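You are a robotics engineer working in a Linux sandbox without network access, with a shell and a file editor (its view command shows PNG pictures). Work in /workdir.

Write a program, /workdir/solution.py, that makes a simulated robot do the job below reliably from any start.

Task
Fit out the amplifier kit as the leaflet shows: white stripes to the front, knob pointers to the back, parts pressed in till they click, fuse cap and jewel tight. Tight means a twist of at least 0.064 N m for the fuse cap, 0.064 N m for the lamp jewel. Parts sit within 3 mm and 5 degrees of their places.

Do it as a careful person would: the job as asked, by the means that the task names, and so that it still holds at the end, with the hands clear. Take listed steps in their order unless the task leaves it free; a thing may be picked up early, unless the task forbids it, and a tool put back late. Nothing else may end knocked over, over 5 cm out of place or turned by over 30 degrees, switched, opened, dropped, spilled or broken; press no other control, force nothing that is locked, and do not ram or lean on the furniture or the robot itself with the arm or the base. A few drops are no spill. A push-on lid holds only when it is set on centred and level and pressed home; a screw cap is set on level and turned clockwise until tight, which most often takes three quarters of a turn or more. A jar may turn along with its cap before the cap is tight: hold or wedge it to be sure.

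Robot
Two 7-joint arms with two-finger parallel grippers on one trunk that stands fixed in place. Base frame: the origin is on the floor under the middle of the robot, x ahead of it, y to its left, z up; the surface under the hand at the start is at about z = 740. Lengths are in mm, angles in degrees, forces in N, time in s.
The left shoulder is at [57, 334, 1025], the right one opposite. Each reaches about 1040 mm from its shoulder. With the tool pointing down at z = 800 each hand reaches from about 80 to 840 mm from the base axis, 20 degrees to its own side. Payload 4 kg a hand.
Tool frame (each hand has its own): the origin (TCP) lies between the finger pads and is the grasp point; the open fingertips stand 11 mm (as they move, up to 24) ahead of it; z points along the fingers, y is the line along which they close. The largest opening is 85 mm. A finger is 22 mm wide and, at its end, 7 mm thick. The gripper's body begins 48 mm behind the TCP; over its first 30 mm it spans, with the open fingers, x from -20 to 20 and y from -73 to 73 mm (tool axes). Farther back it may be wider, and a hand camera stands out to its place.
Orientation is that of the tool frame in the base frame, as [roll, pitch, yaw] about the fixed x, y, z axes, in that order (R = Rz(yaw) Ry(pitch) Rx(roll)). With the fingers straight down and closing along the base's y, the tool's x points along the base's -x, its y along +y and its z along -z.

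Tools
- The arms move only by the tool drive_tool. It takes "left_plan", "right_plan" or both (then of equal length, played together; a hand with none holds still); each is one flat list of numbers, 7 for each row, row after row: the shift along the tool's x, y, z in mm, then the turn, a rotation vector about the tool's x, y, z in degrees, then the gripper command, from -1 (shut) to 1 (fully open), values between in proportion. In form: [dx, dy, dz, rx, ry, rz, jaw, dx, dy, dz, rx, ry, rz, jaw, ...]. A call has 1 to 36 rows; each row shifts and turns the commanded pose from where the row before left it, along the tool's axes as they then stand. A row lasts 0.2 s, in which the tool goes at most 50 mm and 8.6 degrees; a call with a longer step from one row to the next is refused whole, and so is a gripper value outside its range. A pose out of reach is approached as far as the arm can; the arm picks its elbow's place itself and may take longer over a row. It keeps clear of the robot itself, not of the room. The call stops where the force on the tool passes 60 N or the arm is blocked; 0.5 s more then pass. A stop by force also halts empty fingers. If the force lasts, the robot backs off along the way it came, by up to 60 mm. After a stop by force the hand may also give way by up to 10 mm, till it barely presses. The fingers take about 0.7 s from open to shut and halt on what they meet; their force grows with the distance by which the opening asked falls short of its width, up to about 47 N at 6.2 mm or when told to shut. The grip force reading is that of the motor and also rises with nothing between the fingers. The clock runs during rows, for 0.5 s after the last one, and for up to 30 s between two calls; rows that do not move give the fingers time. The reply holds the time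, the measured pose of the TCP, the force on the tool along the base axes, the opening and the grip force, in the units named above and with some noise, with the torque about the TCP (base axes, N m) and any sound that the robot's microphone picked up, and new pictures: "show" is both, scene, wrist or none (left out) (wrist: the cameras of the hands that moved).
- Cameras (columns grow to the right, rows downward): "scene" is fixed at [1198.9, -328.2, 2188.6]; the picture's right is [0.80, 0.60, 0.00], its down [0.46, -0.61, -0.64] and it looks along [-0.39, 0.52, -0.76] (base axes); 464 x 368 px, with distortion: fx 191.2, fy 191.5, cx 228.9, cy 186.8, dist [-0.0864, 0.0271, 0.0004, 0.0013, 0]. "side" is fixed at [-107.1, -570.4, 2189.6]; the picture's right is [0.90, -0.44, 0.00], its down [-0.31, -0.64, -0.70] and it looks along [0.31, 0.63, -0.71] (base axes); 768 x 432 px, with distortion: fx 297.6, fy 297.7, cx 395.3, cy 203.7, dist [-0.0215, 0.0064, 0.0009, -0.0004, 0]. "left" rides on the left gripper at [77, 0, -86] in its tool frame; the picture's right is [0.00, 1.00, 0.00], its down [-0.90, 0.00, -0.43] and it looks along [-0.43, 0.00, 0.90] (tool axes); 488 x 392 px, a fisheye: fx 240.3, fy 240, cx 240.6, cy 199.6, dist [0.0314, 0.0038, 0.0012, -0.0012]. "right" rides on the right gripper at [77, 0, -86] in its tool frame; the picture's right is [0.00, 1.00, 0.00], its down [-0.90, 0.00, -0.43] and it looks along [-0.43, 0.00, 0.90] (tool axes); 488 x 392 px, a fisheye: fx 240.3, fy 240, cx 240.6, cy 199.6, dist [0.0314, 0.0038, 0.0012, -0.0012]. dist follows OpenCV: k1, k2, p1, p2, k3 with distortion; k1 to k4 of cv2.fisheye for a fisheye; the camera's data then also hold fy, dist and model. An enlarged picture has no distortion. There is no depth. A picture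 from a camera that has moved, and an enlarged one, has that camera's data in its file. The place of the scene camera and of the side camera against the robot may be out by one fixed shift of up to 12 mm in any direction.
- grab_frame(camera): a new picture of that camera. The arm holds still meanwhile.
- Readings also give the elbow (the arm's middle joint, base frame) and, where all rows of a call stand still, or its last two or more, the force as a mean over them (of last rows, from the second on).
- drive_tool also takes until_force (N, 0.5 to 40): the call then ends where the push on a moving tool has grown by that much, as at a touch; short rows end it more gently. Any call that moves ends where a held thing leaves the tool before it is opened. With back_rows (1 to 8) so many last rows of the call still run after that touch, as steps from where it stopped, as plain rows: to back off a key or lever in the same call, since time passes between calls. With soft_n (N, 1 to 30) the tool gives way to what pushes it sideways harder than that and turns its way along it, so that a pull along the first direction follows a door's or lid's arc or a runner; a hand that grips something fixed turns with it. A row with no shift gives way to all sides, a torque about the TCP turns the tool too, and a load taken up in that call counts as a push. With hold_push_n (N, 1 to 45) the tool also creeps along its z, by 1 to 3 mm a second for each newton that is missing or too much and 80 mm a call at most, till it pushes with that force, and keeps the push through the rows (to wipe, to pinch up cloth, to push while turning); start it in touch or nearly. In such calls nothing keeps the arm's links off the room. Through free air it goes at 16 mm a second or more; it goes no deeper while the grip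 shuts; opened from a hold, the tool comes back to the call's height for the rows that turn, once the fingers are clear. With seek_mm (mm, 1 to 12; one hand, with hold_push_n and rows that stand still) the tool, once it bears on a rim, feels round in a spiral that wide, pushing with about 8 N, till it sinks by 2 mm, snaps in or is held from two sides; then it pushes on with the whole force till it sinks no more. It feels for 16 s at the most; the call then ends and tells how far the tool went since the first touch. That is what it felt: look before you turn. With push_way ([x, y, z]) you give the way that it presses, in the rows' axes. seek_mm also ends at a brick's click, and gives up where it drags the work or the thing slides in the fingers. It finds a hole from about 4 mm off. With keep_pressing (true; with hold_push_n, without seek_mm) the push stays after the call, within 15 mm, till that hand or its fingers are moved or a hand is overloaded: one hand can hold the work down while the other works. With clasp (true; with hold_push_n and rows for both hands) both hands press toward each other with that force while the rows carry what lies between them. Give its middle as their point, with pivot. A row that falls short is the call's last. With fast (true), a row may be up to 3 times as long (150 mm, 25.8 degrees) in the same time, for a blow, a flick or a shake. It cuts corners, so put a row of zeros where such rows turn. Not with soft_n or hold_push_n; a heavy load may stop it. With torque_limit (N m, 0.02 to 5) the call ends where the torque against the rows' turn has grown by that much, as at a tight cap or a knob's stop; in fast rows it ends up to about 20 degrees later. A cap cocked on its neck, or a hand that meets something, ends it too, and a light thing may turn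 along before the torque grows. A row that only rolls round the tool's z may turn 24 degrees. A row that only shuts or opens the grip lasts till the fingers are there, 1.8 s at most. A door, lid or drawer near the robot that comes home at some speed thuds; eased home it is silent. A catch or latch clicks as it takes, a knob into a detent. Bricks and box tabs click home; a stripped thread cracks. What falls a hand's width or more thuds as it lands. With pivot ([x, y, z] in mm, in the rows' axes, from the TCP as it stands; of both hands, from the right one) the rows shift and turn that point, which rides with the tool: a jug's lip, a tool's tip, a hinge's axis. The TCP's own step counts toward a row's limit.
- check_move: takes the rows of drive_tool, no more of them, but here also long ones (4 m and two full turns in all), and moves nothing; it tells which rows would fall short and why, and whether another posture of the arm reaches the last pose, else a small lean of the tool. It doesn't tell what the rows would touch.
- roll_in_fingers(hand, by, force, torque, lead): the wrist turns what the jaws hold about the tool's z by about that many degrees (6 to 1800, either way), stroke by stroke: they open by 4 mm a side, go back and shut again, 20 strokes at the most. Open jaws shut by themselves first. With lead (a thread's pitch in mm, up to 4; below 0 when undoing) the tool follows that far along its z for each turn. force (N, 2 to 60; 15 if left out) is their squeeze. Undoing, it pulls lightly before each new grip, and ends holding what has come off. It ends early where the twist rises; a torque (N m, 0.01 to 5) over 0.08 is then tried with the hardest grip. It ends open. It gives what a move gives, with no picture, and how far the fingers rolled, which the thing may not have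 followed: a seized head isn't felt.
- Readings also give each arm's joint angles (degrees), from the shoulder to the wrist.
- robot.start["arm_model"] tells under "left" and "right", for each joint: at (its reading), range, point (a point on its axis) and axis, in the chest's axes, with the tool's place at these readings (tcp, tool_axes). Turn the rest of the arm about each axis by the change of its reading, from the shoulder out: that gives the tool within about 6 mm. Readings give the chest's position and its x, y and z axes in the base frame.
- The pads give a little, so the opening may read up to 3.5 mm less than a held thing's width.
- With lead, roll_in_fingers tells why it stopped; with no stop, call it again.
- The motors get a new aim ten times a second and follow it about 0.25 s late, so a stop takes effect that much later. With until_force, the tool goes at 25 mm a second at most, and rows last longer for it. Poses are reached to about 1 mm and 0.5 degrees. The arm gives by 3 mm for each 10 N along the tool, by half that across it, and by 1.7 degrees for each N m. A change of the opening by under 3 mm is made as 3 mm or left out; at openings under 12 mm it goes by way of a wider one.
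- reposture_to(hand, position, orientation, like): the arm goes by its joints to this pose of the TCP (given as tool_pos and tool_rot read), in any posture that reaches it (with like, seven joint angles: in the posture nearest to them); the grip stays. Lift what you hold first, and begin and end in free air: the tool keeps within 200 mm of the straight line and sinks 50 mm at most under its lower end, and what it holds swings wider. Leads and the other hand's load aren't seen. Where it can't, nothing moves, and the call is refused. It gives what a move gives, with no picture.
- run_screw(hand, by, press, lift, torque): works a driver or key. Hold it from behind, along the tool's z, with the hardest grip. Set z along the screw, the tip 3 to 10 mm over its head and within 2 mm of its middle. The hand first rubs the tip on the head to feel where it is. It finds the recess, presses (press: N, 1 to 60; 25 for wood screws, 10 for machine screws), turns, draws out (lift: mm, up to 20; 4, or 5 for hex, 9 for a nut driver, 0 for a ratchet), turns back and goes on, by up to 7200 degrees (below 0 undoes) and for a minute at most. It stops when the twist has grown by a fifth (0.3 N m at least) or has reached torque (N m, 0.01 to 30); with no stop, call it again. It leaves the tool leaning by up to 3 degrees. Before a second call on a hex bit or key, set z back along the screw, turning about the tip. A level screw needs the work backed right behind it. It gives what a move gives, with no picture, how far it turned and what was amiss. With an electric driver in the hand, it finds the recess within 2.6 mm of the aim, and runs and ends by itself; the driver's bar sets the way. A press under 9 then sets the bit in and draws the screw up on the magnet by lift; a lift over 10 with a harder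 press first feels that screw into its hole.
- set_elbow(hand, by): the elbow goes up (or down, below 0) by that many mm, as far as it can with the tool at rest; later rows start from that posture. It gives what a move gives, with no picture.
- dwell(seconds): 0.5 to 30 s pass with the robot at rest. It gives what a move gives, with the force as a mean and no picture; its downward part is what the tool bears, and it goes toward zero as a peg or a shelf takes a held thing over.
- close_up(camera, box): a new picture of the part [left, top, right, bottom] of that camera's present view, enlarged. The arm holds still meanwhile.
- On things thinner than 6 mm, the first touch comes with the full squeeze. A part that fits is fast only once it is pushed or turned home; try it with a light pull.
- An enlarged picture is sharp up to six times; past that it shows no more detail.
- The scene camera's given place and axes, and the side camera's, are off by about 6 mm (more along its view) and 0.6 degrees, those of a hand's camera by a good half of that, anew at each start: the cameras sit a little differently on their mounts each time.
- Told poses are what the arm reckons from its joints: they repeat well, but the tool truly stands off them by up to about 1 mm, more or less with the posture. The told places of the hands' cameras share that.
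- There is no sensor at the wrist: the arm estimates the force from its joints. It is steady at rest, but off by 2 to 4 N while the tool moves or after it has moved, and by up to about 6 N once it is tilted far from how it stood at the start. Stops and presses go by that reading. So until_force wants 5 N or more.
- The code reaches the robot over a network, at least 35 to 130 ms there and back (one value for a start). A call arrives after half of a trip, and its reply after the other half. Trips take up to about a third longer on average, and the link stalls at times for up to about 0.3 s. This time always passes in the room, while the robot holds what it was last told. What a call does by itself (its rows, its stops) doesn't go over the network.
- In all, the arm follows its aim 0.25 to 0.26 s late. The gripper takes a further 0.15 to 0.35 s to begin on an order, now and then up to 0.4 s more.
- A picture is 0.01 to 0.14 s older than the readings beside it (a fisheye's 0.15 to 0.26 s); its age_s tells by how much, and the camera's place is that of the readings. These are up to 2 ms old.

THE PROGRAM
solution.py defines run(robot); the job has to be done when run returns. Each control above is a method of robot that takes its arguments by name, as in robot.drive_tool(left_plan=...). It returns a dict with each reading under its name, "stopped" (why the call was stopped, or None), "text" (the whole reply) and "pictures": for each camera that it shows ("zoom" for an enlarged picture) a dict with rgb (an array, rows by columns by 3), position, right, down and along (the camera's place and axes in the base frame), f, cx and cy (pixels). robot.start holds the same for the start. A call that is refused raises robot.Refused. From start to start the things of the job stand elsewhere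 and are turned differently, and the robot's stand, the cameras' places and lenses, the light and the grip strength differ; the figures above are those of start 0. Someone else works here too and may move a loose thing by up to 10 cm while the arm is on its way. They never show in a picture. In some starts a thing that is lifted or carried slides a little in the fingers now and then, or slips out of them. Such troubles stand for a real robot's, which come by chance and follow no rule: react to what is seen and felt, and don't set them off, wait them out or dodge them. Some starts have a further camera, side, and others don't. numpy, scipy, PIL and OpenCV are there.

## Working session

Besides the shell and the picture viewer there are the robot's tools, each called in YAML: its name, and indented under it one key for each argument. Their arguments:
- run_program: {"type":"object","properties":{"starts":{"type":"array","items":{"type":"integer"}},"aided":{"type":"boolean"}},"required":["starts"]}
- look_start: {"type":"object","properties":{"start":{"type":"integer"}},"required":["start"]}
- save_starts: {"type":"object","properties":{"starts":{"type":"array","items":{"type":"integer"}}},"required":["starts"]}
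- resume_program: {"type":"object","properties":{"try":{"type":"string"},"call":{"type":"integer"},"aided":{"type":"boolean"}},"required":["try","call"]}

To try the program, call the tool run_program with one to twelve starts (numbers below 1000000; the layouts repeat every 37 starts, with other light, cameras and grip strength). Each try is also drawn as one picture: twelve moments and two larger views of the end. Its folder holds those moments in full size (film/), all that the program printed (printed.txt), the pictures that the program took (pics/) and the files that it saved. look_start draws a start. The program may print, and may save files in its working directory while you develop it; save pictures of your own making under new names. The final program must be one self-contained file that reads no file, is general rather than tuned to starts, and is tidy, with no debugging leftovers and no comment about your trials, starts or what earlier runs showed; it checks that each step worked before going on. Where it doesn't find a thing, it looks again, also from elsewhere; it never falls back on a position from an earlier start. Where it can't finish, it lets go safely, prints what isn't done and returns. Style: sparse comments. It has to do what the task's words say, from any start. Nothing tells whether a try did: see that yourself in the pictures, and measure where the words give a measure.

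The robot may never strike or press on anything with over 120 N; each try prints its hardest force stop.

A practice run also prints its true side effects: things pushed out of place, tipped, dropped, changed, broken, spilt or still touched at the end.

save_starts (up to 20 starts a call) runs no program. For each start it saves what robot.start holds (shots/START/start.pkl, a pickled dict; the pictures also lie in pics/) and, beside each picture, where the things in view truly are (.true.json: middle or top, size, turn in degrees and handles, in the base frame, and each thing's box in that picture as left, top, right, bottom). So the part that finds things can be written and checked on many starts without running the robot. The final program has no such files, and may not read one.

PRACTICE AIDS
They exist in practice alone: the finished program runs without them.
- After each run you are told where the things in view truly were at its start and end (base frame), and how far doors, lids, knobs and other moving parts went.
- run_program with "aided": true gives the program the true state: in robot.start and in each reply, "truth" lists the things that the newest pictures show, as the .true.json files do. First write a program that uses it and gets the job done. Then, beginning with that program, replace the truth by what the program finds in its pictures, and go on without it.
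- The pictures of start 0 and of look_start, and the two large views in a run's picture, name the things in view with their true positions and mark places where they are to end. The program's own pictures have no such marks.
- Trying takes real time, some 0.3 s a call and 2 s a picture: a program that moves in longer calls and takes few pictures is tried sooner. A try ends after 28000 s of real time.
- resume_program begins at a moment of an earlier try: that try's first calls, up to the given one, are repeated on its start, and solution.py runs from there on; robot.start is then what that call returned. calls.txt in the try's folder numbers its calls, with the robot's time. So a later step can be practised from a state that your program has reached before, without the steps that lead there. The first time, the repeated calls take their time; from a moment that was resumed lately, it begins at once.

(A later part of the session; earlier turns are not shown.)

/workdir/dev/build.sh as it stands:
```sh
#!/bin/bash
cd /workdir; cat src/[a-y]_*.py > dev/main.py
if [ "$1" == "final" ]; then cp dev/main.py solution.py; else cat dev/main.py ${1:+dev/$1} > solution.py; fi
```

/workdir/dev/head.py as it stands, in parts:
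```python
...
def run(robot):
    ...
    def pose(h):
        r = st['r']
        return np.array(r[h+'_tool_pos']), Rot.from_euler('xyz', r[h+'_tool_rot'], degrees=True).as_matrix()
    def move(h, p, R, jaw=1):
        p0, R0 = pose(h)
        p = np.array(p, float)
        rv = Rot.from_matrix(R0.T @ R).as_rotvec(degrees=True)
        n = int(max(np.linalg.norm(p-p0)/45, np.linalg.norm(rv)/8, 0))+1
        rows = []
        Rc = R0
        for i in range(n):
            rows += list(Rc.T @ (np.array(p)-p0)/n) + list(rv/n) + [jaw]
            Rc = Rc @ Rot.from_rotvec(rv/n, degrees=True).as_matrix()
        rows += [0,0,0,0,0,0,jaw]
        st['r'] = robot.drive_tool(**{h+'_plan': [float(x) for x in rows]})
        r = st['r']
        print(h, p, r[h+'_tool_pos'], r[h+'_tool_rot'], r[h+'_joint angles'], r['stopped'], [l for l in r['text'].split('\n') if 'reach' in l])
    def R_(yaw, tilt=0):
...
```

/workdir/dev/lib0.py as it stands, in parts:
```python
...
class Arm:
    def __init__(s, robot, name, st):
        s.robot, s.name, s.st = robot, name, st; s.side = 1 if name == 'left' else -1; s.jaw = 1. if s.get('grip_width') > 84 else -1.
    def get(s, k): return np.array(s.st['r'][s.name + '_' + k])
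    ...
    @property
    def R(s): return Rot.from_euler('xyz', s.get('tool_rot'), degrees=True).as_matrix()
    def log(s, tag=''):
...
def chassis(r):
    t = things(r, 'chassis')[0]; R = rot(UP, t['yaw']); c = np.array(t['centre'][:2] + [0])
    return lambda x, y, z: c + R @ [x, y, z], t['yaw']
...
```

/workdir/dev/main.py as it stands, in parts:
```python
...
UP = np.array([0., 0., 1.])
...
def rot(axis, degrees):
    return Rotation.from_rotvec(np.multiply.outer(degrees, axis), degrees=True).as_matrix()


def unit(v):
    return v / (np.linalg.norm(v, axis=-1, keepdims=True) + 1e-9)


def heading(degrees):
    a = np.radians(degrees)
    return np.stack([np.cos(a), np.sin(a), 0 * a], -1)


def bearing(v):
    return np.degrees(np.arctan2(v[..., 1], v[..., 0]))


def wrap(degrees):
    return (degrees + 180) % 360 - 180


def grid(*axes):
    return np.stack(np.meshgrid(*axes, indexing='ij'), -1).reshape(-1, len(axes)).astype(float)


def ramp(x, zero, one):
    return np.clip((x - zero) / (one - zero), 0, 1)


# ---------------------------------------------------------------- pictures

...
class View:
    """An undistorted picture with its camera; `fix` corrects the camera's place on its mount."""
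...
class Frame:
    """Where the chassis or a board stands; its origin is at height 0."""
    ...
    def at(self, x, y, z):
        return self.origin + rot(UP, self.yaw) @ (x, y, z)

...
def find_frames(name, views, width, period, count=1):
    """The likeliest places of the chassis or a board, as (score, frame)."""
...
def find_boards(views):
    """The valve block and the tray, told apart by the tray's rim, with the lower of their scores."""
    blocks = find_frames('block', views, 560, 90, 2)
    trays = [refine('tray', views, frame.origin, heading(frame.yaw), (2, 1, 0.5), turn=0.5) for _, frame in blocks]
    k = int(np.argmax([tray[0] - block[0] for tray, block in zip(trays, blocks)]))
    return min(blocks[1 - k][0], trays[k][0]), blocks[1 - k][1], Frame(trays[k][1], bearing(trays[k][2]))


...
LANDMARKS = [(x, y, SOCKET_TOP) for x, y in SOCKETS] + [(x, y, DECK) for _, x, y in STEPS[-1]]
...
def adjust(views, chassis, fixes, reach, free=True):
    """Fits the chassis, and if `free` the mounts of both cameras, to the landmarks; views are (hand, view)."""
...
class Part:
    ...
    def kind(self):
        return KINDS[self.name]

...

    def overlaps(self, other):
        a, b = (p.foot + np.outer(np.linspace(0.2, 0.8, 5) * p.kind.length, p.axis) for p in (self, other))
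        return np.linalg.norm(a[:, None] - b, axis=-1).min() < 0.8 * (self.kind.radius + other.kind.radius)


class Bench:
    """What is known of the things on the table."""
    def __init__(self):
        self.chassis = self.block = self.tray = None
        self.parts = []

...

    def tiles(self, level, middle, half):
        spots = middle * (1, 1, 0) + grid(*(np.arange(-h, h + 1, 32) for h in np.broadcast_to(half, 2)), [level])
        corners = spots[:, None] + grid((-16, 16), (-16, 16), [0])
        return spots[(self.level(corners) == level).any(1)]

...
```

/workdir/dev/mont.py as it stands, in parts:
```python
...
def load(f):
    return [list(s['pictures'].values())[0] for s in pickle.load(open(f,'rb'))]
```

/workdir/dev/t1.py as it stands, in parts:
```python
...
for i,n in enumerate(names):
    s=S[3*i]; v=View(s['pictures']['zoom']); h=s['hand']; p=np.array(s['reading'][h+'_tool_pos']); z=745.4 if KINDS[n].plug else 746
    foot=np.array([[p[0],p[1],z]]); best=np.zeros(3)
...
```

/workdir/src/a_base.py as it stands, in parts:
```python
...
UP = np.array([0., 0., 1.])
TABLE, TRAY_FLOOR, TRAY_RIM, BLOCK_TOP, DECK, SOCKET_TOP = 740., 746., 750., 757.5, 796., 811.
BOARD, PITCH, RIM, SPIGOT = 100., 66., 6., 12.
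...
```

View /workdir/dev/a.png

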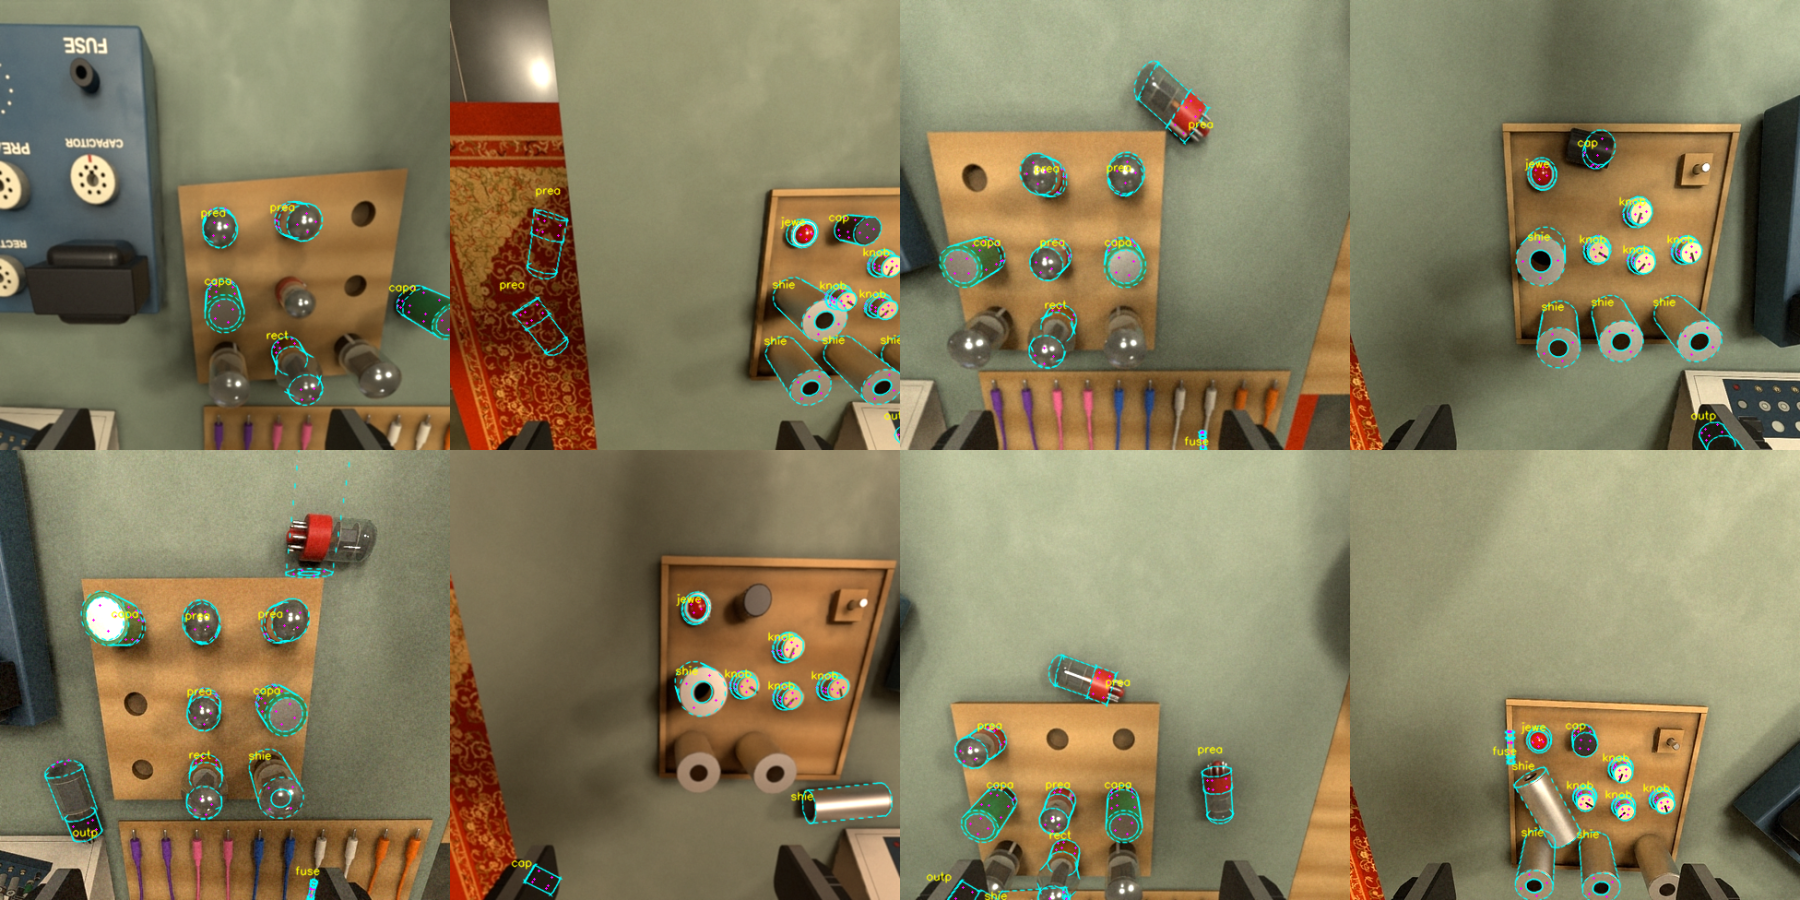

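```bash
cd /workdir && cat > src/d_arm.py <<'E'


# ---------------------------------------------------------------- the arms

SHOULDER, UPPER_ARM, FOREARM, WRIST, REACH = np.array([60., 332., 1025.]), 420.8, 314.4, 309.5, 728.
JOINT_LIMITS = np.array([175, 126, 175, 145, 175, 117, 175])
CAMERA, ACROSS, DOWN = np.array([77., 0., -86.]), np.array([0., 1., 0.]), np.diag([1., -1., -1.])


def attitude(yaw, lean):
    """The tool pointing down with its camera toward `yaw`, then leant by a level rotation vector."""
    return Rotation.from_rotvec(lean, degrees=True).as_matrix() @ rot(UP, yaw) @ DOWN


def yaw_and_lean(R):
    lean = unit(np.cross(-UP, R[:, 2])) * np.degrees(np.arccos(np.clip(-R[2, 2], -1, 1)))
    return bearing(rot(lean, -1) @ R[:, 0]), lean


def joints(side, p, R, swivel=20.):
    """Joint angles for tool poses, and how far the wrist is from the shoulder."""
    mirror = np.array([1., side, 1.])
    R = R * mirror[:, None] * mirror
    to_wrist = p * mirror - WRIST * R[:, :, 2] - SHOULDER
    far = np.linalg.norm(to_wrist, axis=1)
    u, length = unit(to_wrist), np.clip(far, 120, 734)[:, None]
    v = unit(UP - u * u[:, 2:])
    k = (UPPER_ARM ** 2 - FOREARM ** 2 + length ** 2) / (2 * length)
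    elbow = k * u + np.sqrt(UPPER_ARM ** 2 - k ** 2) * (heading(swivel)[0] * v + heading(swivel)[1] * np.cross(v, u))
    q, frame = [], np.eye(3)
    for link in (unit(elbow), unit(length * u - elbow), R[:, :, 2]):
        local = (link[:, None] @ frame)[:, 0]
        q += [bearing(local), np.degrees(np.arccos(np.clip(local[:, 2], -1, 1)))]
        frame = frame @ rot(UP, q[-2]) @ rot(ACROSS, q[-1])
    return np.stack([-q[0], *q[1:], bearing((-R[:, None, :, 0] @ frame)[:, 0])], 1), far


def penalty(x, least, enough):
    return np.where(x < least, np.inf, ramp(x, enough, least) ** 2)


def strain(side, p, R):
    """The cost of holding tool poses: infinite out of reach, small well within it."""
    q, far = joints(side, p, R)
    room = (JOINT_LIMITS - abs(q)).min(1)
    return (8 * penalty(REACH - far, 0, 30) + 15 * penalty(room, 6, 25) + 15 * penalty(far, 300, 400)
            + 15 * penalty(q[:, 5], 12, 30))


def within_reach(side, p, R):
    """The poses, drawn level toward the shoulder where they are too far from it."""
    to_wrist = p - WRIST * R[:, :, 2] - SHOULDER * (1, side, 1)
    spare = np.sqrt(np.maximum(REACH ** 2 - to_wrist[:, 2] ** 2, 1)) - np.hypot(*to_wrist.T[:2])
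    return p + np.minimum(spare, 0)[:, None] * unit(to_wrist * (1, 1, 0))


def fingertip(width):
    return np.interp(width, (0, 20, 40, 60, 85), (24, 24.2, 22.9, 19, 11))


def hand_shape(width):
    """The gripper at that opening as balls (x, y, z, radius) in the tool frame."""
    h, tip = width / 2, fingertip(width)
    finger = np.vstack([
        grid(np.linspace(-11, 11, 5), (h, h + 7), [tip], [0]), grid((-11, 11), (h, h + 7), tip - np.r_[6, 13, 24], [0]),
        grid((-7, 0, 7), [h + 13], tip - np.r_[7, 20, 33], [0]), grid((-7, 7), (h + 10, h + 23), [tip - 46], [7.5]),
        grid((-12, 12), [h / 2 + 6], [-42], [7]), grid((-7, 7), [h / 2 + 40], [-45], [8]),
        grid((-8, 8), (12, 34, 56), [-68], [13]), [(-40, 9, -92, 14), (58, 25, -150, 28)]])
    body = np.vstack([grid([0], [0], np.arange(-125, -350, -45), [48]), [(86, 0, -98, 21), (55, 0, -105, 20)]])
    return np.vstack([finger, finger * (1, -1, 1, 1), body])


def distances(balls, p, R, obstacles, margin):
    """For each obstacle near the balls at those poses: their distances beside it and above it, and their radii."""
    x, y, z = (p[:, :, None] + R @ balls[:, :3].T).astype(np.float32).transpose(1, 0, 2)
    size = balls[:, 3].astype(np.float32)
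    low, bounds = (z - size).min(0), np.array([(x - size).min(), (y - size).min(), (x + size).max(), (y + size).max()])
    for cx, cy, yaw, hx, hy, radius, top in np.asarray(obstacles, np.float32):
        near, reach = low < top + margin, np.hypot(hx, hy) + radius + margin
        if near.any() and bounds[0] - reach < cx < bounds[2] + reach and bounds[1] - reach < cy < bounds[3] + reach:
            c, s, _ = heading(yaw)
            u, v = x[:, near] - cx, y[:, near] - cy
            beside = np.hypot(np.maximum(abs(c * u + s * v) - hx, 0), np.maximum(abs(c * v - s * u) - hy, 0)) - radius
            yield np.maximum(beside, 0), z[:, near] - top, size[near]


def crowding(balls, p, R, obstacles, least=1., enough=9.):
    """The cost of coming straight down to the poses: infinite where something is in the way."""
    cost = np.zeros(len(p))
    for beside, above, size in distances(balls, p, R, obstacles, enough):
        cost += penalty((np.hypot(beside, np.maximum(above, 0)) - size).min(1), least, enough) ** 2
    return 30 * cost


def headroom(balls, p, R, obstacles, margin):
    """How far the poses have to rise to pass over everything."""
    return max([0.] + [np.where(beside - size < margin, margin + size - above, 0).max()
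                       for beside, above, size in distances(balls, p, R, obstacles, margin)])


class Trouble(Exception):
    """A step did not go as planned."""


class Hand:
    def __init__(self, job, index):
        self.job, self.robot, self.index = job, job.robot, index
        self.name, self.side = (('left', 1), ('right', -1))[index]
        self.lens = self.robot.start['pictures'][self.name]
        self.opening = float(self.reading('grip_width'))
        self.load = np.zeros((0, 4))

    def reading(self, key):
        return np.array(self.job.reply[f'{self.name}_{key}'], float)

    @property
    def p(self):
        return self.reading('tool_pos')

    @property
    def R(self):
        return Rotation.from_euler('xyz', self.reading('tool_rot'), degrees=True).as_matrix()

    @property
    def width(self):
        return float(self.reading('grip_width'))

    @property
    def shape(self):
        return np.vstack([hand_shape(max(self.width, self.opening)), self.load])

    def rows(self, poses, stride=45., swing=8.):
        """Rows that lead from the present pose through the poses."""
        p, R, rows = self.p, self.R, []
        for p1, R1 in poses:
            turn = Rotation.from_matrix(R.T @ R1).as_rotvec(degrees=True)
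            n = int(max(np.linalg.norm(p1 - p) / stride, np.linalg.norm(turn) / swing)) + 1
            rows += [np.r_[(p1 - p) / n @ R @ rot(turn, i / n), turn / n] for i in range(n)]
            p, R = p1, R1
        return rows

    def plan(self, rows):
        jaw = np.clip(self.opening / 42.5 - 1, -1, 1)
        return {f'{self.name}_plan': [float(x) for row in rows for x in (*row, jaw)]}

    def drive(self, rows, still=0, **options):
        """Plays the rows; tells why they were cut short, if they were."""
        rows = list(rows) + [np.zeros(6)] * still
        for i in range(0, len(rows), 36):
            self.job.note(self.robot.drive_tool(**self.plan(rows[i:i + 36]), **options))
            if self.job.reply['stopped']:
                break
        return self.job.reply['stopped']

    def move(self, p, R=None, stride=45., still=2, **options):
        return self.drive(self.rows([(p, self.R if R is None else R)], stride), still, **options)

    def settle(self, p, R, stride=45.):
        for _ in range(3):
            if self.move(p, R, stride):
                raise Trouble(f"the {self.name} hand was stopped: {self.job.reply['stopped']}")
            if np.linalg.norm(self.p - p) < 0.3 and np.linalg.norm(self.R - R) < 0.008:
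                return
        if np.linalg.norm(self.p - p) > 1.5 or np.linalg.norm(self.R - R) > 0.04:
            raise Trouble(f'the {self.name} hand falls short of its pose')

    def grip(self, opening):
        self.opening = opening
        self.drive([], 2)

    def route(self, p, R, obstacles, margin):
        """The better of the two ways round to a pose, as level waypoints above everything."""
        (yaw0, lean0), (yaw1, lean1), routes = yaw_and_lean(self.R), yaw_and_lean(R), []
        short = wrap(yaw1 - yaw0)
        for turn in (short, short - np.copysign(360, short)):
            n = int(max(np.linalg.norm(p - self.p) / 44, np.hypot(turn, np.linalg.norm(lean1 - lean0)) / 7.8)) + 2
            t = np.linspace(0, 1, n)[:, None]
            ps, Rs = self.p + t * (p - self.p), attitude(yaw0 + t[:, 0] * turn, lean0 + t * (lean1 - lean0))
            ps[:, 2] = max(p[2], self.p[2])
            for _ in range(2):
                ps[:, 2] += headroom(self.shape, within_reach(self.side, ps, Rs), Rs, obstacles, margin)
            ps = within_reach(self.side, ps, Rs)
            q, _ = joints(self.side, ps, Rs)
            q[0] = self.reading('joint angles') if self.side > 0 else q[0]
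            routes.append((1e3 * (abs(np.diff(q[:, 6])).max() > 180) + n + ps[0, 2] / 20, ps, Rs))
        return min(routes, key=lambda route: route[0])[1:]

    def travel(self, p, R, obstacles):
        """Up, across and straight down to the pose."""
        ps, Rs = self.route(p, R, obstacles, 22)
        up, down = (np.linspace(a, (*a[:2], ps[0, 2]), int((ps[0, 2] - a[2]) / 45) + 2) for a in (self.p, p))
        up, down = ([(a, b) for a in within_reach(self.side, line, b[None])[1:]]
                    for line, b in ((up, self.R), (down[::-1], R)))
        poses = up + list(zip(ps, Rs)) + down[:-1] + [(p, R)]
        poses.insert(len(up) + len(ps), (ps[-1], R))
        if not self.can_follow(poses):
            self.pass_through(up)
            ps, _ = self.route(p, R, obstacles, 75)
            self.pass_through([(ps[0], self.R)])
            self.reposture(ps[-1], R)
            poses = [(ps[-1], R)] + down[:-1] + [(p, R)]
        self.pass_through(poses)
        if np.linalg.norm(self.p - p) > 0.5 or np.linalg.norm(self.R - R) > 0.012:
            self.settle(p, R)

    def can_follow(self, poses):
        rows = self.rows(poses[::-len(poses) // 30][::-1], 4000, 180)
        return 'fall short' not in self.robot.check_move(**self.plan(rows))['text']

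    def pass_through(self, poses):
        if self.drive(self.rows(poses, 49, 8.5), 2):
            raise Trouble(f"the {self.name} hand was stopped: {self.job.reply['stopped']}")

    def reposture(self, p, R):
        like = joints(self.side, p[None], R[None])[0][0]
        try:
            self.job.note(self.robot.reposture_to(
                hand=self.name, position=p.tolist(), like=like.tolist(),
                orientation=Rotation.from_matrix(R).as_euler('xyz', degrees=True).tolist()))
        except self.robot.Refused as refusal:
            raise Trouble(f'the {self.name} arm cannot get there: {refusal}')

    def pixel(self, points):
        """Where points of the tool frame lie in the hand camera's fisheye picture."""
        c = (points - CAMERA) @ np.array([[0, 1, 0], [-0.903, 0, -0.429], [-0.429, 0, 0.903]]).T
        angle = np.arctan2(np.hypot(c[..., 0], c[..., 1]), c[..., 2])[..., None]
        radius = self.lens['f'] * angle * (1 + self.lens['dist'][0] * angle ** 2)
        return (self.lens['cx'], self.lens['cy']) + radius * unit(c[..., :2])

    def shoot(self, box):
        rows, columns = self.lens['rgb'].shape[:2]
        box = np.clip(box, 0, (columns - 1, rows - 1) * 2).astype(int).tolist()
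        return View(self.robot.close_up(camera=self.name, box=box)['pictures']['zoom'], self.job.mounts[self.index])

    def look(self, point, size):
        """An enlarged picture of the space `size` mm across round the point."""
        local = (point - self.p) @ self.R
        half = np.clip(self.lens['f'] * np.arctan(size / 2 / np.linalg.norm(local - CAMERA)), 40, 160)
        middle = np.clip(self.pixel(local), half, np.array(self.lens['rgb'].shape[1::-1]) - 1 - half)
        return self.shoot(np.r_[middle - half, middle + half])

    def look_wide(self):
        """An enlarged picture of all that the fingers leave free."""
        u, v = self.pixel(np.array([0, 0, fingertip(self.width) + 12]))
        return self.shoot((u - 165, 0, u + 165, v))
E
python - <<'E'
s=open('/workdir/src/d_arm.py').read()
s=s.replace("            q[0] = self.reading('joint angles') if self.side > 0 else q[0]\n","")
open('/workdir/src/d_arm.py','w').write(s)
E
dev/build.sh; cd dev; python - <<'E'
from main import *
import pickle
np.set_printoptions(precision=1,suppress=True,linewidth=150)
def sw(side,r,n):
    p=np.array(r[n+'_tool_pos']); R=Rotation.from_euler('xyz',r[n+'_tool_rot'],degrees=True).as_matrix(); q=np.array(r[n+'_joint angles'])
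    a=[(abs(wrap(joints(side,p[None],R[None],float(s))[0][0]-q)).sum(),s) for s in range(-60,90,2)]
    s=min(a)[1]; return s,q,joints(side,p[None],R[None],float(s))[0][0]
st=pickle.load(open('../shots/0/start.pkl','rb'))
print(sw(1,st,'left')); print(sw(-1,st,'right'))
for side in ('left','right'): print([j['range'] for j in st['arm_model'][side]['joints']] if 'joints' in st['arm_model'][side] else st['arm_model'][side])
S=pickle.load(open('../runs/006_start3/saves.pkl','rb'))
for s in S[1::2]:
    if 'reading' in s: print(s['hand'],*sw(1 if s['hand']=='left' else -1,s['reading'],s['hand']))
E
```

```text
(36, array([-33.8,  26.4, -82.7,  85.5,  26.2,  90.8, 132.4]), array([-36.5,  24.3, -84.6,  87. ,  24.2,  90.5, 132.7]))
(28, array([-15.9,  29.4, -51.7,  79.8,  22.9,  81.6, 144.5]), array([-17.2,  28.4, -53.6,  81.1,  22.8,  81.8, 143.7]))
{'at': [-33.8, 26.42, -82.65, 85.52, 26.19, 90.77, 132.4], 'range': [[-175.0, 175.0], [-126.0, 126.0], [-175.0, 175.0], [2.0, 145.0], [-175.0, 175.0], [-117.0, 117.0], [-175.0, 175.0]], 'point': [[60.0, 330.0, -128.4], [57.0, 334.5, 0.0], [131.2, 391.8, 188.4], [204.8, 440.1, 379.6], [341.0, 282.3, 385.2], [412.2, 203.9, 386.6], [412.1, 203.8, 219.2]], 'axis': [[0.0, 0.0, -1.0], [-0.5563, 0.831, 0.0], [0.3697, 0.2475, 0.8956], [0.6669, 0.6004, -0.4413], [0.6738, -0.7388, 0.0132], [0.7388, 0.6739, 0.0], [-0.0002, 0.0001, -1.0]], 'slides': [False, False, False, False, False, False, False], 'tcp': [412.1, 203.8, 77.1], 'tool_axes': [[-1.0, 0.0005, 0.0002], [0.0005, 1.0, 0.0001], [-0.0002, 0.0001, -1.0]]}
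{'at': [-15.86, 29.4, -51.7, 79.82, 22.89, 81.64, 144.54], 'range': [[-175.0, 175.0], [-126.0, 126.0], [-175.0, 175.0], [2.0, 145.0], [-175.0, 175.0], [-117.0, 117.0], [-175.0, 175.0]], 'point': [[60.0, -330.0, -128.4], [58.5, -335.2, 0.0], [156.1, -369.5, 183.3], [252.4, -392.7, 369.0], [417.2, -268.1, 341.2], [502.5, -207.1, 325.7], [502.3, -206.9, 158.3]], 'axis': [[0.0, 0.0, 1.0], [0.2732, 0.962, 0.0], [-0.4722, 0.1341, -0.8712], [-0.4883, 0.783, 0.3852], [-0.8058, -0.5741, 0.1455], [-0.5802, 0.8145, 0.0005], [0.0004, -0.0003, 1.0]], 'slides': [False, False, False, False, False, False, False], 'tcp': [502.2, -206.9, 16.2], 'tool_axes': [[-1.0, -0.0001, 0.0004], [-0.0001, 1.0, 0.0003], [-0.0004, 0.0003, -1.0]]}
left 48 [-35.2  53.5 -58.7  48.4  43.5  94.8 175.4] [-36.1  52.  -58.6  50.   42.4  94.7 175. ]
right -38 [   1.2   47.7   46.8   51.3  -32.6   91.4 -146.5] [   1.1   49.    47.6   50.4  -33.9   91.4 -146.4]
left 46 [-15.7  50.4 -58.   55.4  40.8  91.5 151.4] [-16.5  49.2 -58.7  56.8  40.3  91.7 151. ]
right -36 [  25.8   44.6   47.2   57.9  -31.    88.5 -167.3] [  25.4   45.9   47.3   56.7  -31.9   88.5 -167.5]
left 44 [ 13.4  55.7 -52.1  38.6  41.1  97.1 136.9] [ 13.2  54.4 -51.2  39.5  39.7  97.2 136.8]
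right -34 [   9.2   47.7   46.1   72.7  -33.8   73.2 -143.2] [   8.6   48.7   45.1   71.7  -33.8   72.8 -143.8]
right -60 [  47.2   69.6  108.2   47.4  -86.4  117.1 -175.5] [ 44.9  57.6  69.5  45.4 -53.4  99.7 177.8]
```

```bash
cd /workdir && python - <<'E'
s=open('src/d_arm.py').read()
s=s.replace("swivel=20.","swivel=30.")
open('src/d_arm.py','w').write(s)
s=open('src/c_find.py').read()
s=s.replace('''    def overlaps(self, other):''','''    @property
    def frame(self):
        """Its axes: toward its mark if that is known, else upward or ahead; sideways; along it."""
        x = self.mark if self.mark is not None else heading(0.) if abs(self.axis[2]) > 0.9 else UP
        y = unit(np.cross(self.axis, x))
        return np.stack([np.cross(y, self.axis), y, self.axis], 1)

    def obstacles(self):
        if self.upright:
            tops = [(max(w[1], w[3] * 0.9), w[2]) for w in self.kind.walls if w[3] >= w[1]]
            tops.append((max(self.kind.face[2], self.kind.walls[-1][3]) * 0.9, self.kind.length))
            return [(*(self.foot + z * self.axis)[:2], 0, 0, 0, max(r, self.kind.radius * (k == 0) * (z < 5)),
                     self.foot[2] + z) for k, (r, z) in enumerate(tops)]
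        top = self.middle[2] + abs(self.axis[2]) * self.kind.length / 2 + self.kind.radius
        return [(*self.middle[:2], bearing(self.axis), self.kind.length / 2, self.kind.radius, 0, top)]

    def overlaps(self, other):''')
s=s.replace('''            tops = [(max(w[1], w[3] * 0.9), w[2]) for w in self.kind.walls if w[3] >= w[1]]
            tops.append((max(self.kind.face[2], self.kind.walls[-1][3]) * 0.9, self.kind.length))
            return [(*(self.foot + z * self.axis)[:2], 0, 0, 0, max(r, self.kind.radius * (k == 0) * (z < 5)),
                     self.foot[2] + z) for k, (r, z) in enumerate(tops)]
''','''            steps = [(self.kind.walls[-1][3], self.kind.length)]
            steps += [(r0, z1 if r1 == r0 else (z0 + z1) / 2) for z0, r0, z1, r1, _ in self.kind.walls
                      if r0 > steps[0][0] + 0.5]
            return [(*(self.foot + z * self.axis)[:2], 0, 0, 0, r, self.foot[2] + z) for r, z in steps]
''')
s=s.replace('''        self.chassis = self.block = self.tray = None
''','''        self.chassis = self.block = self.tray = self.stand = None
        self.back = 740.
''')
s=s.replace('''    def tiles(self, level''','''    def obstacles(self, but=None):
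        """Rows of (x, y, yaw, half length, half width, corner radius, top); the leaflet slopes up behind the kit."""
        rows = [(self.back + 500 + 20 * k, 0, 0, 500, 2000, 0, TABLE + 35 * (k + 1)) for k in range(9)]
        if self.tray is None:
            return rows + [(0, 0, 0, 2000, 2000, 0, 870)]
        rows.append((0, 0, 0, 2000, 2000, 0, TABLE))
        boxes = [(self.chassis, 0, 0, 200, 100, 0, DECK), (self.block, 0, 0, BOARD, BOARD, 0, BLOCK_TOP),
                 (self.tray, 0, 0, BOARD, BOARD, 0, TRAY_FLOOR)]
        for s in (-1, 1):
            boxes += [(self.chassis, s * 160, 70, 36, 27, 0, 858), (self.chassis, s * 162, -70, 0, 0, 8, 812),
                      (self.tray, s * (BOARD - RIM / 2), 0, RIM / 2, BOARD, 0, TRAY_RIM),
                      (self.tray, 0, s * (BOARD - RIM / 2), BOARD, RIM / 2, 0, TRAY_RIM)]
        boxes += [(self.chassis, x, y, 0, 0, 16 if z > DECK else 3, SOCKET_TOP) for x, y, z in LANDMARKS]
        if self.stand is not None:
            boxes.append((self.stand, 0, 0, 12, 12, 0, STAND_TOP))
        rows += [(*frame.at(x, y, 0)[:2], frame.yaw, *size) for frame, x, y, *size in boxes]
        return rows + [row for part in self.parts if part is not but for row in part.obstacles()]

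    def mark_back(self):
        """Notes how far back the kit reaches."""
        corners = [frame.at(x * a, y * b, 0)[0] for x, y in grid((-1, 1), (-1, 1)) for frame, a, b in
                   ((self.chassis, 200, 100), (self.block, BOARD, BOARD), (self.tray, BOARD, BOARD))]
        self.back = max(self.back, max(corners) + 25)

    def tiles(self, level''')
open('src/c_find.py','w').write(s)
s=open('src/a_base.py').read()
s=s.replace("TABLE, TRAY_FLOOR, TRAY_RIM, BLOCK_TOP, DECK, SOCKET_TOP = 740., 746., 750., 757.5, 796., 811.","TABLE, TRAY_FLOOR, TRAY_RIM, BLOCK_TOP, STAND_TOP, DECK, SOCKET_TOP = 740., 746., 750., 757.5, 762., 796., 811.")
open('src/a_base.py','w').write(s)
E
cat > src/f_eyes.py <<'E'


# ---------------------------------------------------------------- looking round

class Station:
    """The robot at its bench: whose turn it is, and what it has seen."""

    def __init__(self, robot):
        self.robot, self.reply = robot, robot.start
        self.heard = ''
        self.mounts = np.zeros((2, 6))
        self.hands = [Hand(self, 0), Hand(self, 1)]
        self.bench = Bench()
        self.dice = np.random.default_rng(0)

    def note(self, reply):
        self.reply = reply
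        self.heard += str(reply.get('heard') or '')

    def park(self, hand):
        p = np.array([380., 460. * hand.side, 1010.])
        if np.linalg.norm(hand.p - p) > 20:
            hand.travel(p, attitude(90. * hand.side, np.zeros(3)), self.bench.obstacles())

    def go(self, hand, p, R, but=None):
        self.park(self.hands[1 - hand.index])
        hand.travel(p, R, self.bench.obstacles(but))

    def face(self, point, azimuth, slant, distance, hands=None, yaw=None, but=None):
        """Brings a camera to where it sees the point from about that side, slant and distance; returns its hand."""
        n, obstacles, best = 1500, self.bench.obstacles(), (np.inf,)
        for spread in (1, 2.5):
            miss = self.dice.normal(size=(n, 6)) * spread
            away = rot(UP, azimuth + 15 * miss[:, 0]) @ rot(ACROSS, slant + 6 * miss[:, 1]) @ UP
            eye = point + away * distance * np.exp(0.12 * miss[:, 2:3])
            turn = self.dice.uniform(0, 360, n) if yaw is None else yaw + 15 * miss[:, 3]
            R = attitude(turn, np.c_[12 * miss[:, 4:], np.zeros(n)])
            p = eye - R @ CAMERA
            aside = self.hands[0].pixel(((point - p)[:, None] @ R)[:, 0]) - (240, 135)
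            cost = (miss[:, :3] ** 2).sum(1) + 0.3 * (miss[:, 3:] ** 2).sum(1) + ((aside / (60, 45)) ** 2).sum(1)
            keep = np.argsort(cost)[:400]
            p, R, away, cost = p[keep], R[keep], away[keep], cost[keep]
            sight = point + away[:, None] * np.arange(6, 130, 8)[:, None]
            hidden = crowding(np.zeros((1, 4)), sight.reshape(-1, 3), np.eye(3), self.bench.obstacles(but), 0.5, 4)
            cost += np.minimum(hidden.reshape(len(p), -1).max(1), 30) * (but is not None)
            for hand in hands or self.hands:
                total = (cost + 0.5 * strain(hand.side, p, R) + crowding(hand.shape, p, R, obstacles, 15, 30)
                         + np.linalg.norm(p - hand.p, axis=1) / 200 + np.linalg.norm(R - hand.R, axis=(1, 2)))
                k = total.argmin()
                best = min(best, (total[k], hand, p[k], R[k]), key=lambda option: option[0])
            if best[0] < 15:
                break
        if not np.isfinite(best[0]):
            raise Trouble('no camera gets a view of the place')
        self.go(*best[1:])
        return best[1]

    def sweep(self, hand):
        """Wide pictures of that hand's half of the table."""
        return [(hand.index, self.face(np.array([x, y * hand.side, TABLE]), 180, slant, 350, [hand]).look_wide())
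                for x, y, slant in ((470, 500, 3), (700, 500, 18), (700, 290, 18), (470, 290, 3), (470, 80, 3),
                                    (700, 80, 18))]

    def study_chassis(self, hand):
        """Pictures of the sockets with the hand turned three ways, which shows how its camera is mounted."""
        near = min((self.bench.chassis.at(x, 0, SOCKET_TOP) for x in (-60, 0, 60)),
                   key=lambda point: np.linalg.norm(point - SHOULDER * (1, hand.side, 1)))
        return [(hand.index, self.face(near, 180 if k == 0 else yaw, slant, distance, [hand], yaw).look(near, 220))
                for k, (yaw, slant, distance) in enumerate(((150 * hand.side, 20, 260), (60 * hand.side, 8, 190),
                                                            (-70 * hand.side, 8, 190)))]
E
cat > dev/h_survey.py <<'E'

import pickle, time
np.set_printoptions(precision=2, suppress=True, linewidth=170)
def run(robot):
    st = Station(robot); b = st.bench; t0=time.time()
    rp=Hand.reposture
    def rp2(self,p,R): print('reposture',self.name,p); rp(self,p,R)
    Hand.reposture=rp2
    wide = st.sweep(st.hands[0]) + st.sweep(st.hands[1]); vs=[v for _,v in wide]
    sc, b.chassis = find_frames('chassis', vs, 320, 360)[0]
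    b.chassis, st.mounts, n = adjust(wide, b.chassis, st.mounts, 10)
    sb, b.block, b.tray = find_boards(vs); b.mark_back()
    b.parts=[Part('rectifier',h,UP) for h in b.holes]+[Part('shield',b.tray.at(x,y,746),UP) for x,y in 66*grid((-1,0,1),(-1,0,1))]
    cal=[]; near=[]
    for hand in st.hands[::-1]:
        cal += st.study_chassis(hand)
        fr = b.block if hand.side>0 else b.tray; c=fr.at(0,0,770)
        for az in (140,220): near.append((hand.index, st.face(c,az,22,270,[hand]).look(c,270)))
    for reach in (8,3): b.chassis, st.mounts, n = adjust(wide+cal, b.chassis, st.mounts, reach)
    c=[t for t in robot.start['truth'] if 'chassis' in t['name']][0]
    print(round(sc,2),round(sb,2),n,b.chassis.origin[:2]-c['centre'][:2],round(b.chassis.yaw,1),c['yaw'],st.reply['t'],round(time.time()-t0),round(time.process_time()))
    pickle.dump(dict(wide=[(h,v.picture) for h,v in wide],cal=[(h,v.picture) for h,v in cal],near=[(h,v.picture) for h,v in near],mounts=st.mounts,chassis=(b.chassis.origin,b.chassis.yaw)),open('survey.pkl','wb'))
E
dev/build.sh h_survey.py
cat > dev/fake.py <<'E'
import numpy as np, pickle
from scipy.spatial.transform import Rotation
class Fake:
    class Refused(Exception): pass
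    def __init__(s,n):
        s.start=pickle.load(open(f'/workdir/shots/{n}/start.pkl','rb')); s.r=dict(s.start); s.rows=0
    def drive_tool(s,**k):
        r=dict(s.r)
        for h in ('left','right'):
            if h+'_plan' in k:
                p=np.array(r[h+'_tool_pos']); R=Rotation.from_euler('xyz',r[h+'_tool_rot'],degrees=True).as_matrix()
                rows=np.reshape(k[h+'_plan'],(-1,7)); assert len(rows)<=36; s.rows+=len(rows)
                for w in rows:
                    assert np.linalg.norm(w[:3])<=50 and (np.linalg.norm(w[3:6])<=8.6), w
                    p=p+R@w[:3]; R=R@Rotation.from_rotvec(w[3:6],degrees=True).as_matrix()
                r[h+'_tool_pos']=p; r[h+'_tool_rot']=Rotation.from_matrix(R).as_euler('xyz',degrees=True); r[h+'_grip_width']=(w[6]+1)*42.5
        r['stopped']=None; s.r=r; return r
    def check_move(s,**k):
        assert all(len(v)<=36*7 for v in k.values()); return {'text':'every row is in reach'}
    def close_up(s,camera,box): print(camera,box,np.round(s.r[camera+'_tool_pos']),np.round(s.r[camera+'_tool_rot']),s.rows); return {'pictures':{'zoom':s.start['pictures'][camera]}}
E
cd dev; time python - <<'E'
from main import *; from fake import Fake
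st=Station(Fake(3)); st.sweep(st.hands[0]); st.sweep(st.hands[1]); b=st.bench
b.chassis=Frame(np.array([558.,-122,0]),-79); b.block=Frame(np.array([609.,216,0]),0); b.tray=Frame(np.array([610.,-458,0]),0); b.mark_back()
for h in st.hands: st.study_chassis(h)
E
```

```text
left [75, 0, 405, 240] [482. 448. 997.] [177. -11. 119.] 88
left [75, 0, 405, 240] [ 673.  460. 1020.] [170.  -2. 135.] 99
left [75, 0, 405, 240] [ 649.  243. 1000.] [178.   3. 125.] 110
left [75, 0, 405, 240] [469. 229. 971.] [177.  -9. 105.] 121
left [75, 0, 405, 240] [438.  20. 983.] [-177.   -8.   74.] 132
left [75, 0, 405, 240] [618.  26. 995.] [170.  -7.  82.] 143
right [75, 0, 405, 240] [ 458. -429. 1004.] [-173.   -6.  -85.] 169
right [75, 0, 405, 240] [ 599. -434.  968.] [-175.  -12.  -74.] 179
right [75, 0, 405, 240] [ 622. -235. 1019.] [-163.   -8.  -96.] 191
right [75, 0, 405, 240] [ 483. -226. 1004.] [-179.   -7.  -93.] 201
right [75, 0, 405, 240] [ 458.   -3. 1014.] [-176.    0.  -79.] 213
right [75, 0, 405, 240] [ 607.  -12. 1001.] [-176.    3. -100.] 223
left [173, 68, 351, 246] [ 520. -100.  994.] [174.   2. 150.] 286
left [113, 7, 362, 256] [ 525. -105.  915.] [180.  -1.  62.] 328
left [117, 1, 368, 252] [534. -14. 914.] [180.  -0. -73.] 352
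right [136, 29, 334, 227] [ 574. -164.  978.] [-176.   11. -163.] 424
right [115, 9, 370, 264] [ 555. -137.  908.] [180.  -2. -70.] 466
right [107, 10, 362, 265] [ 555. -226.  907.] [179.  -3.  70.] 490
real	0m1.040s
user	0m1.037s
sys	0m0.091s
```

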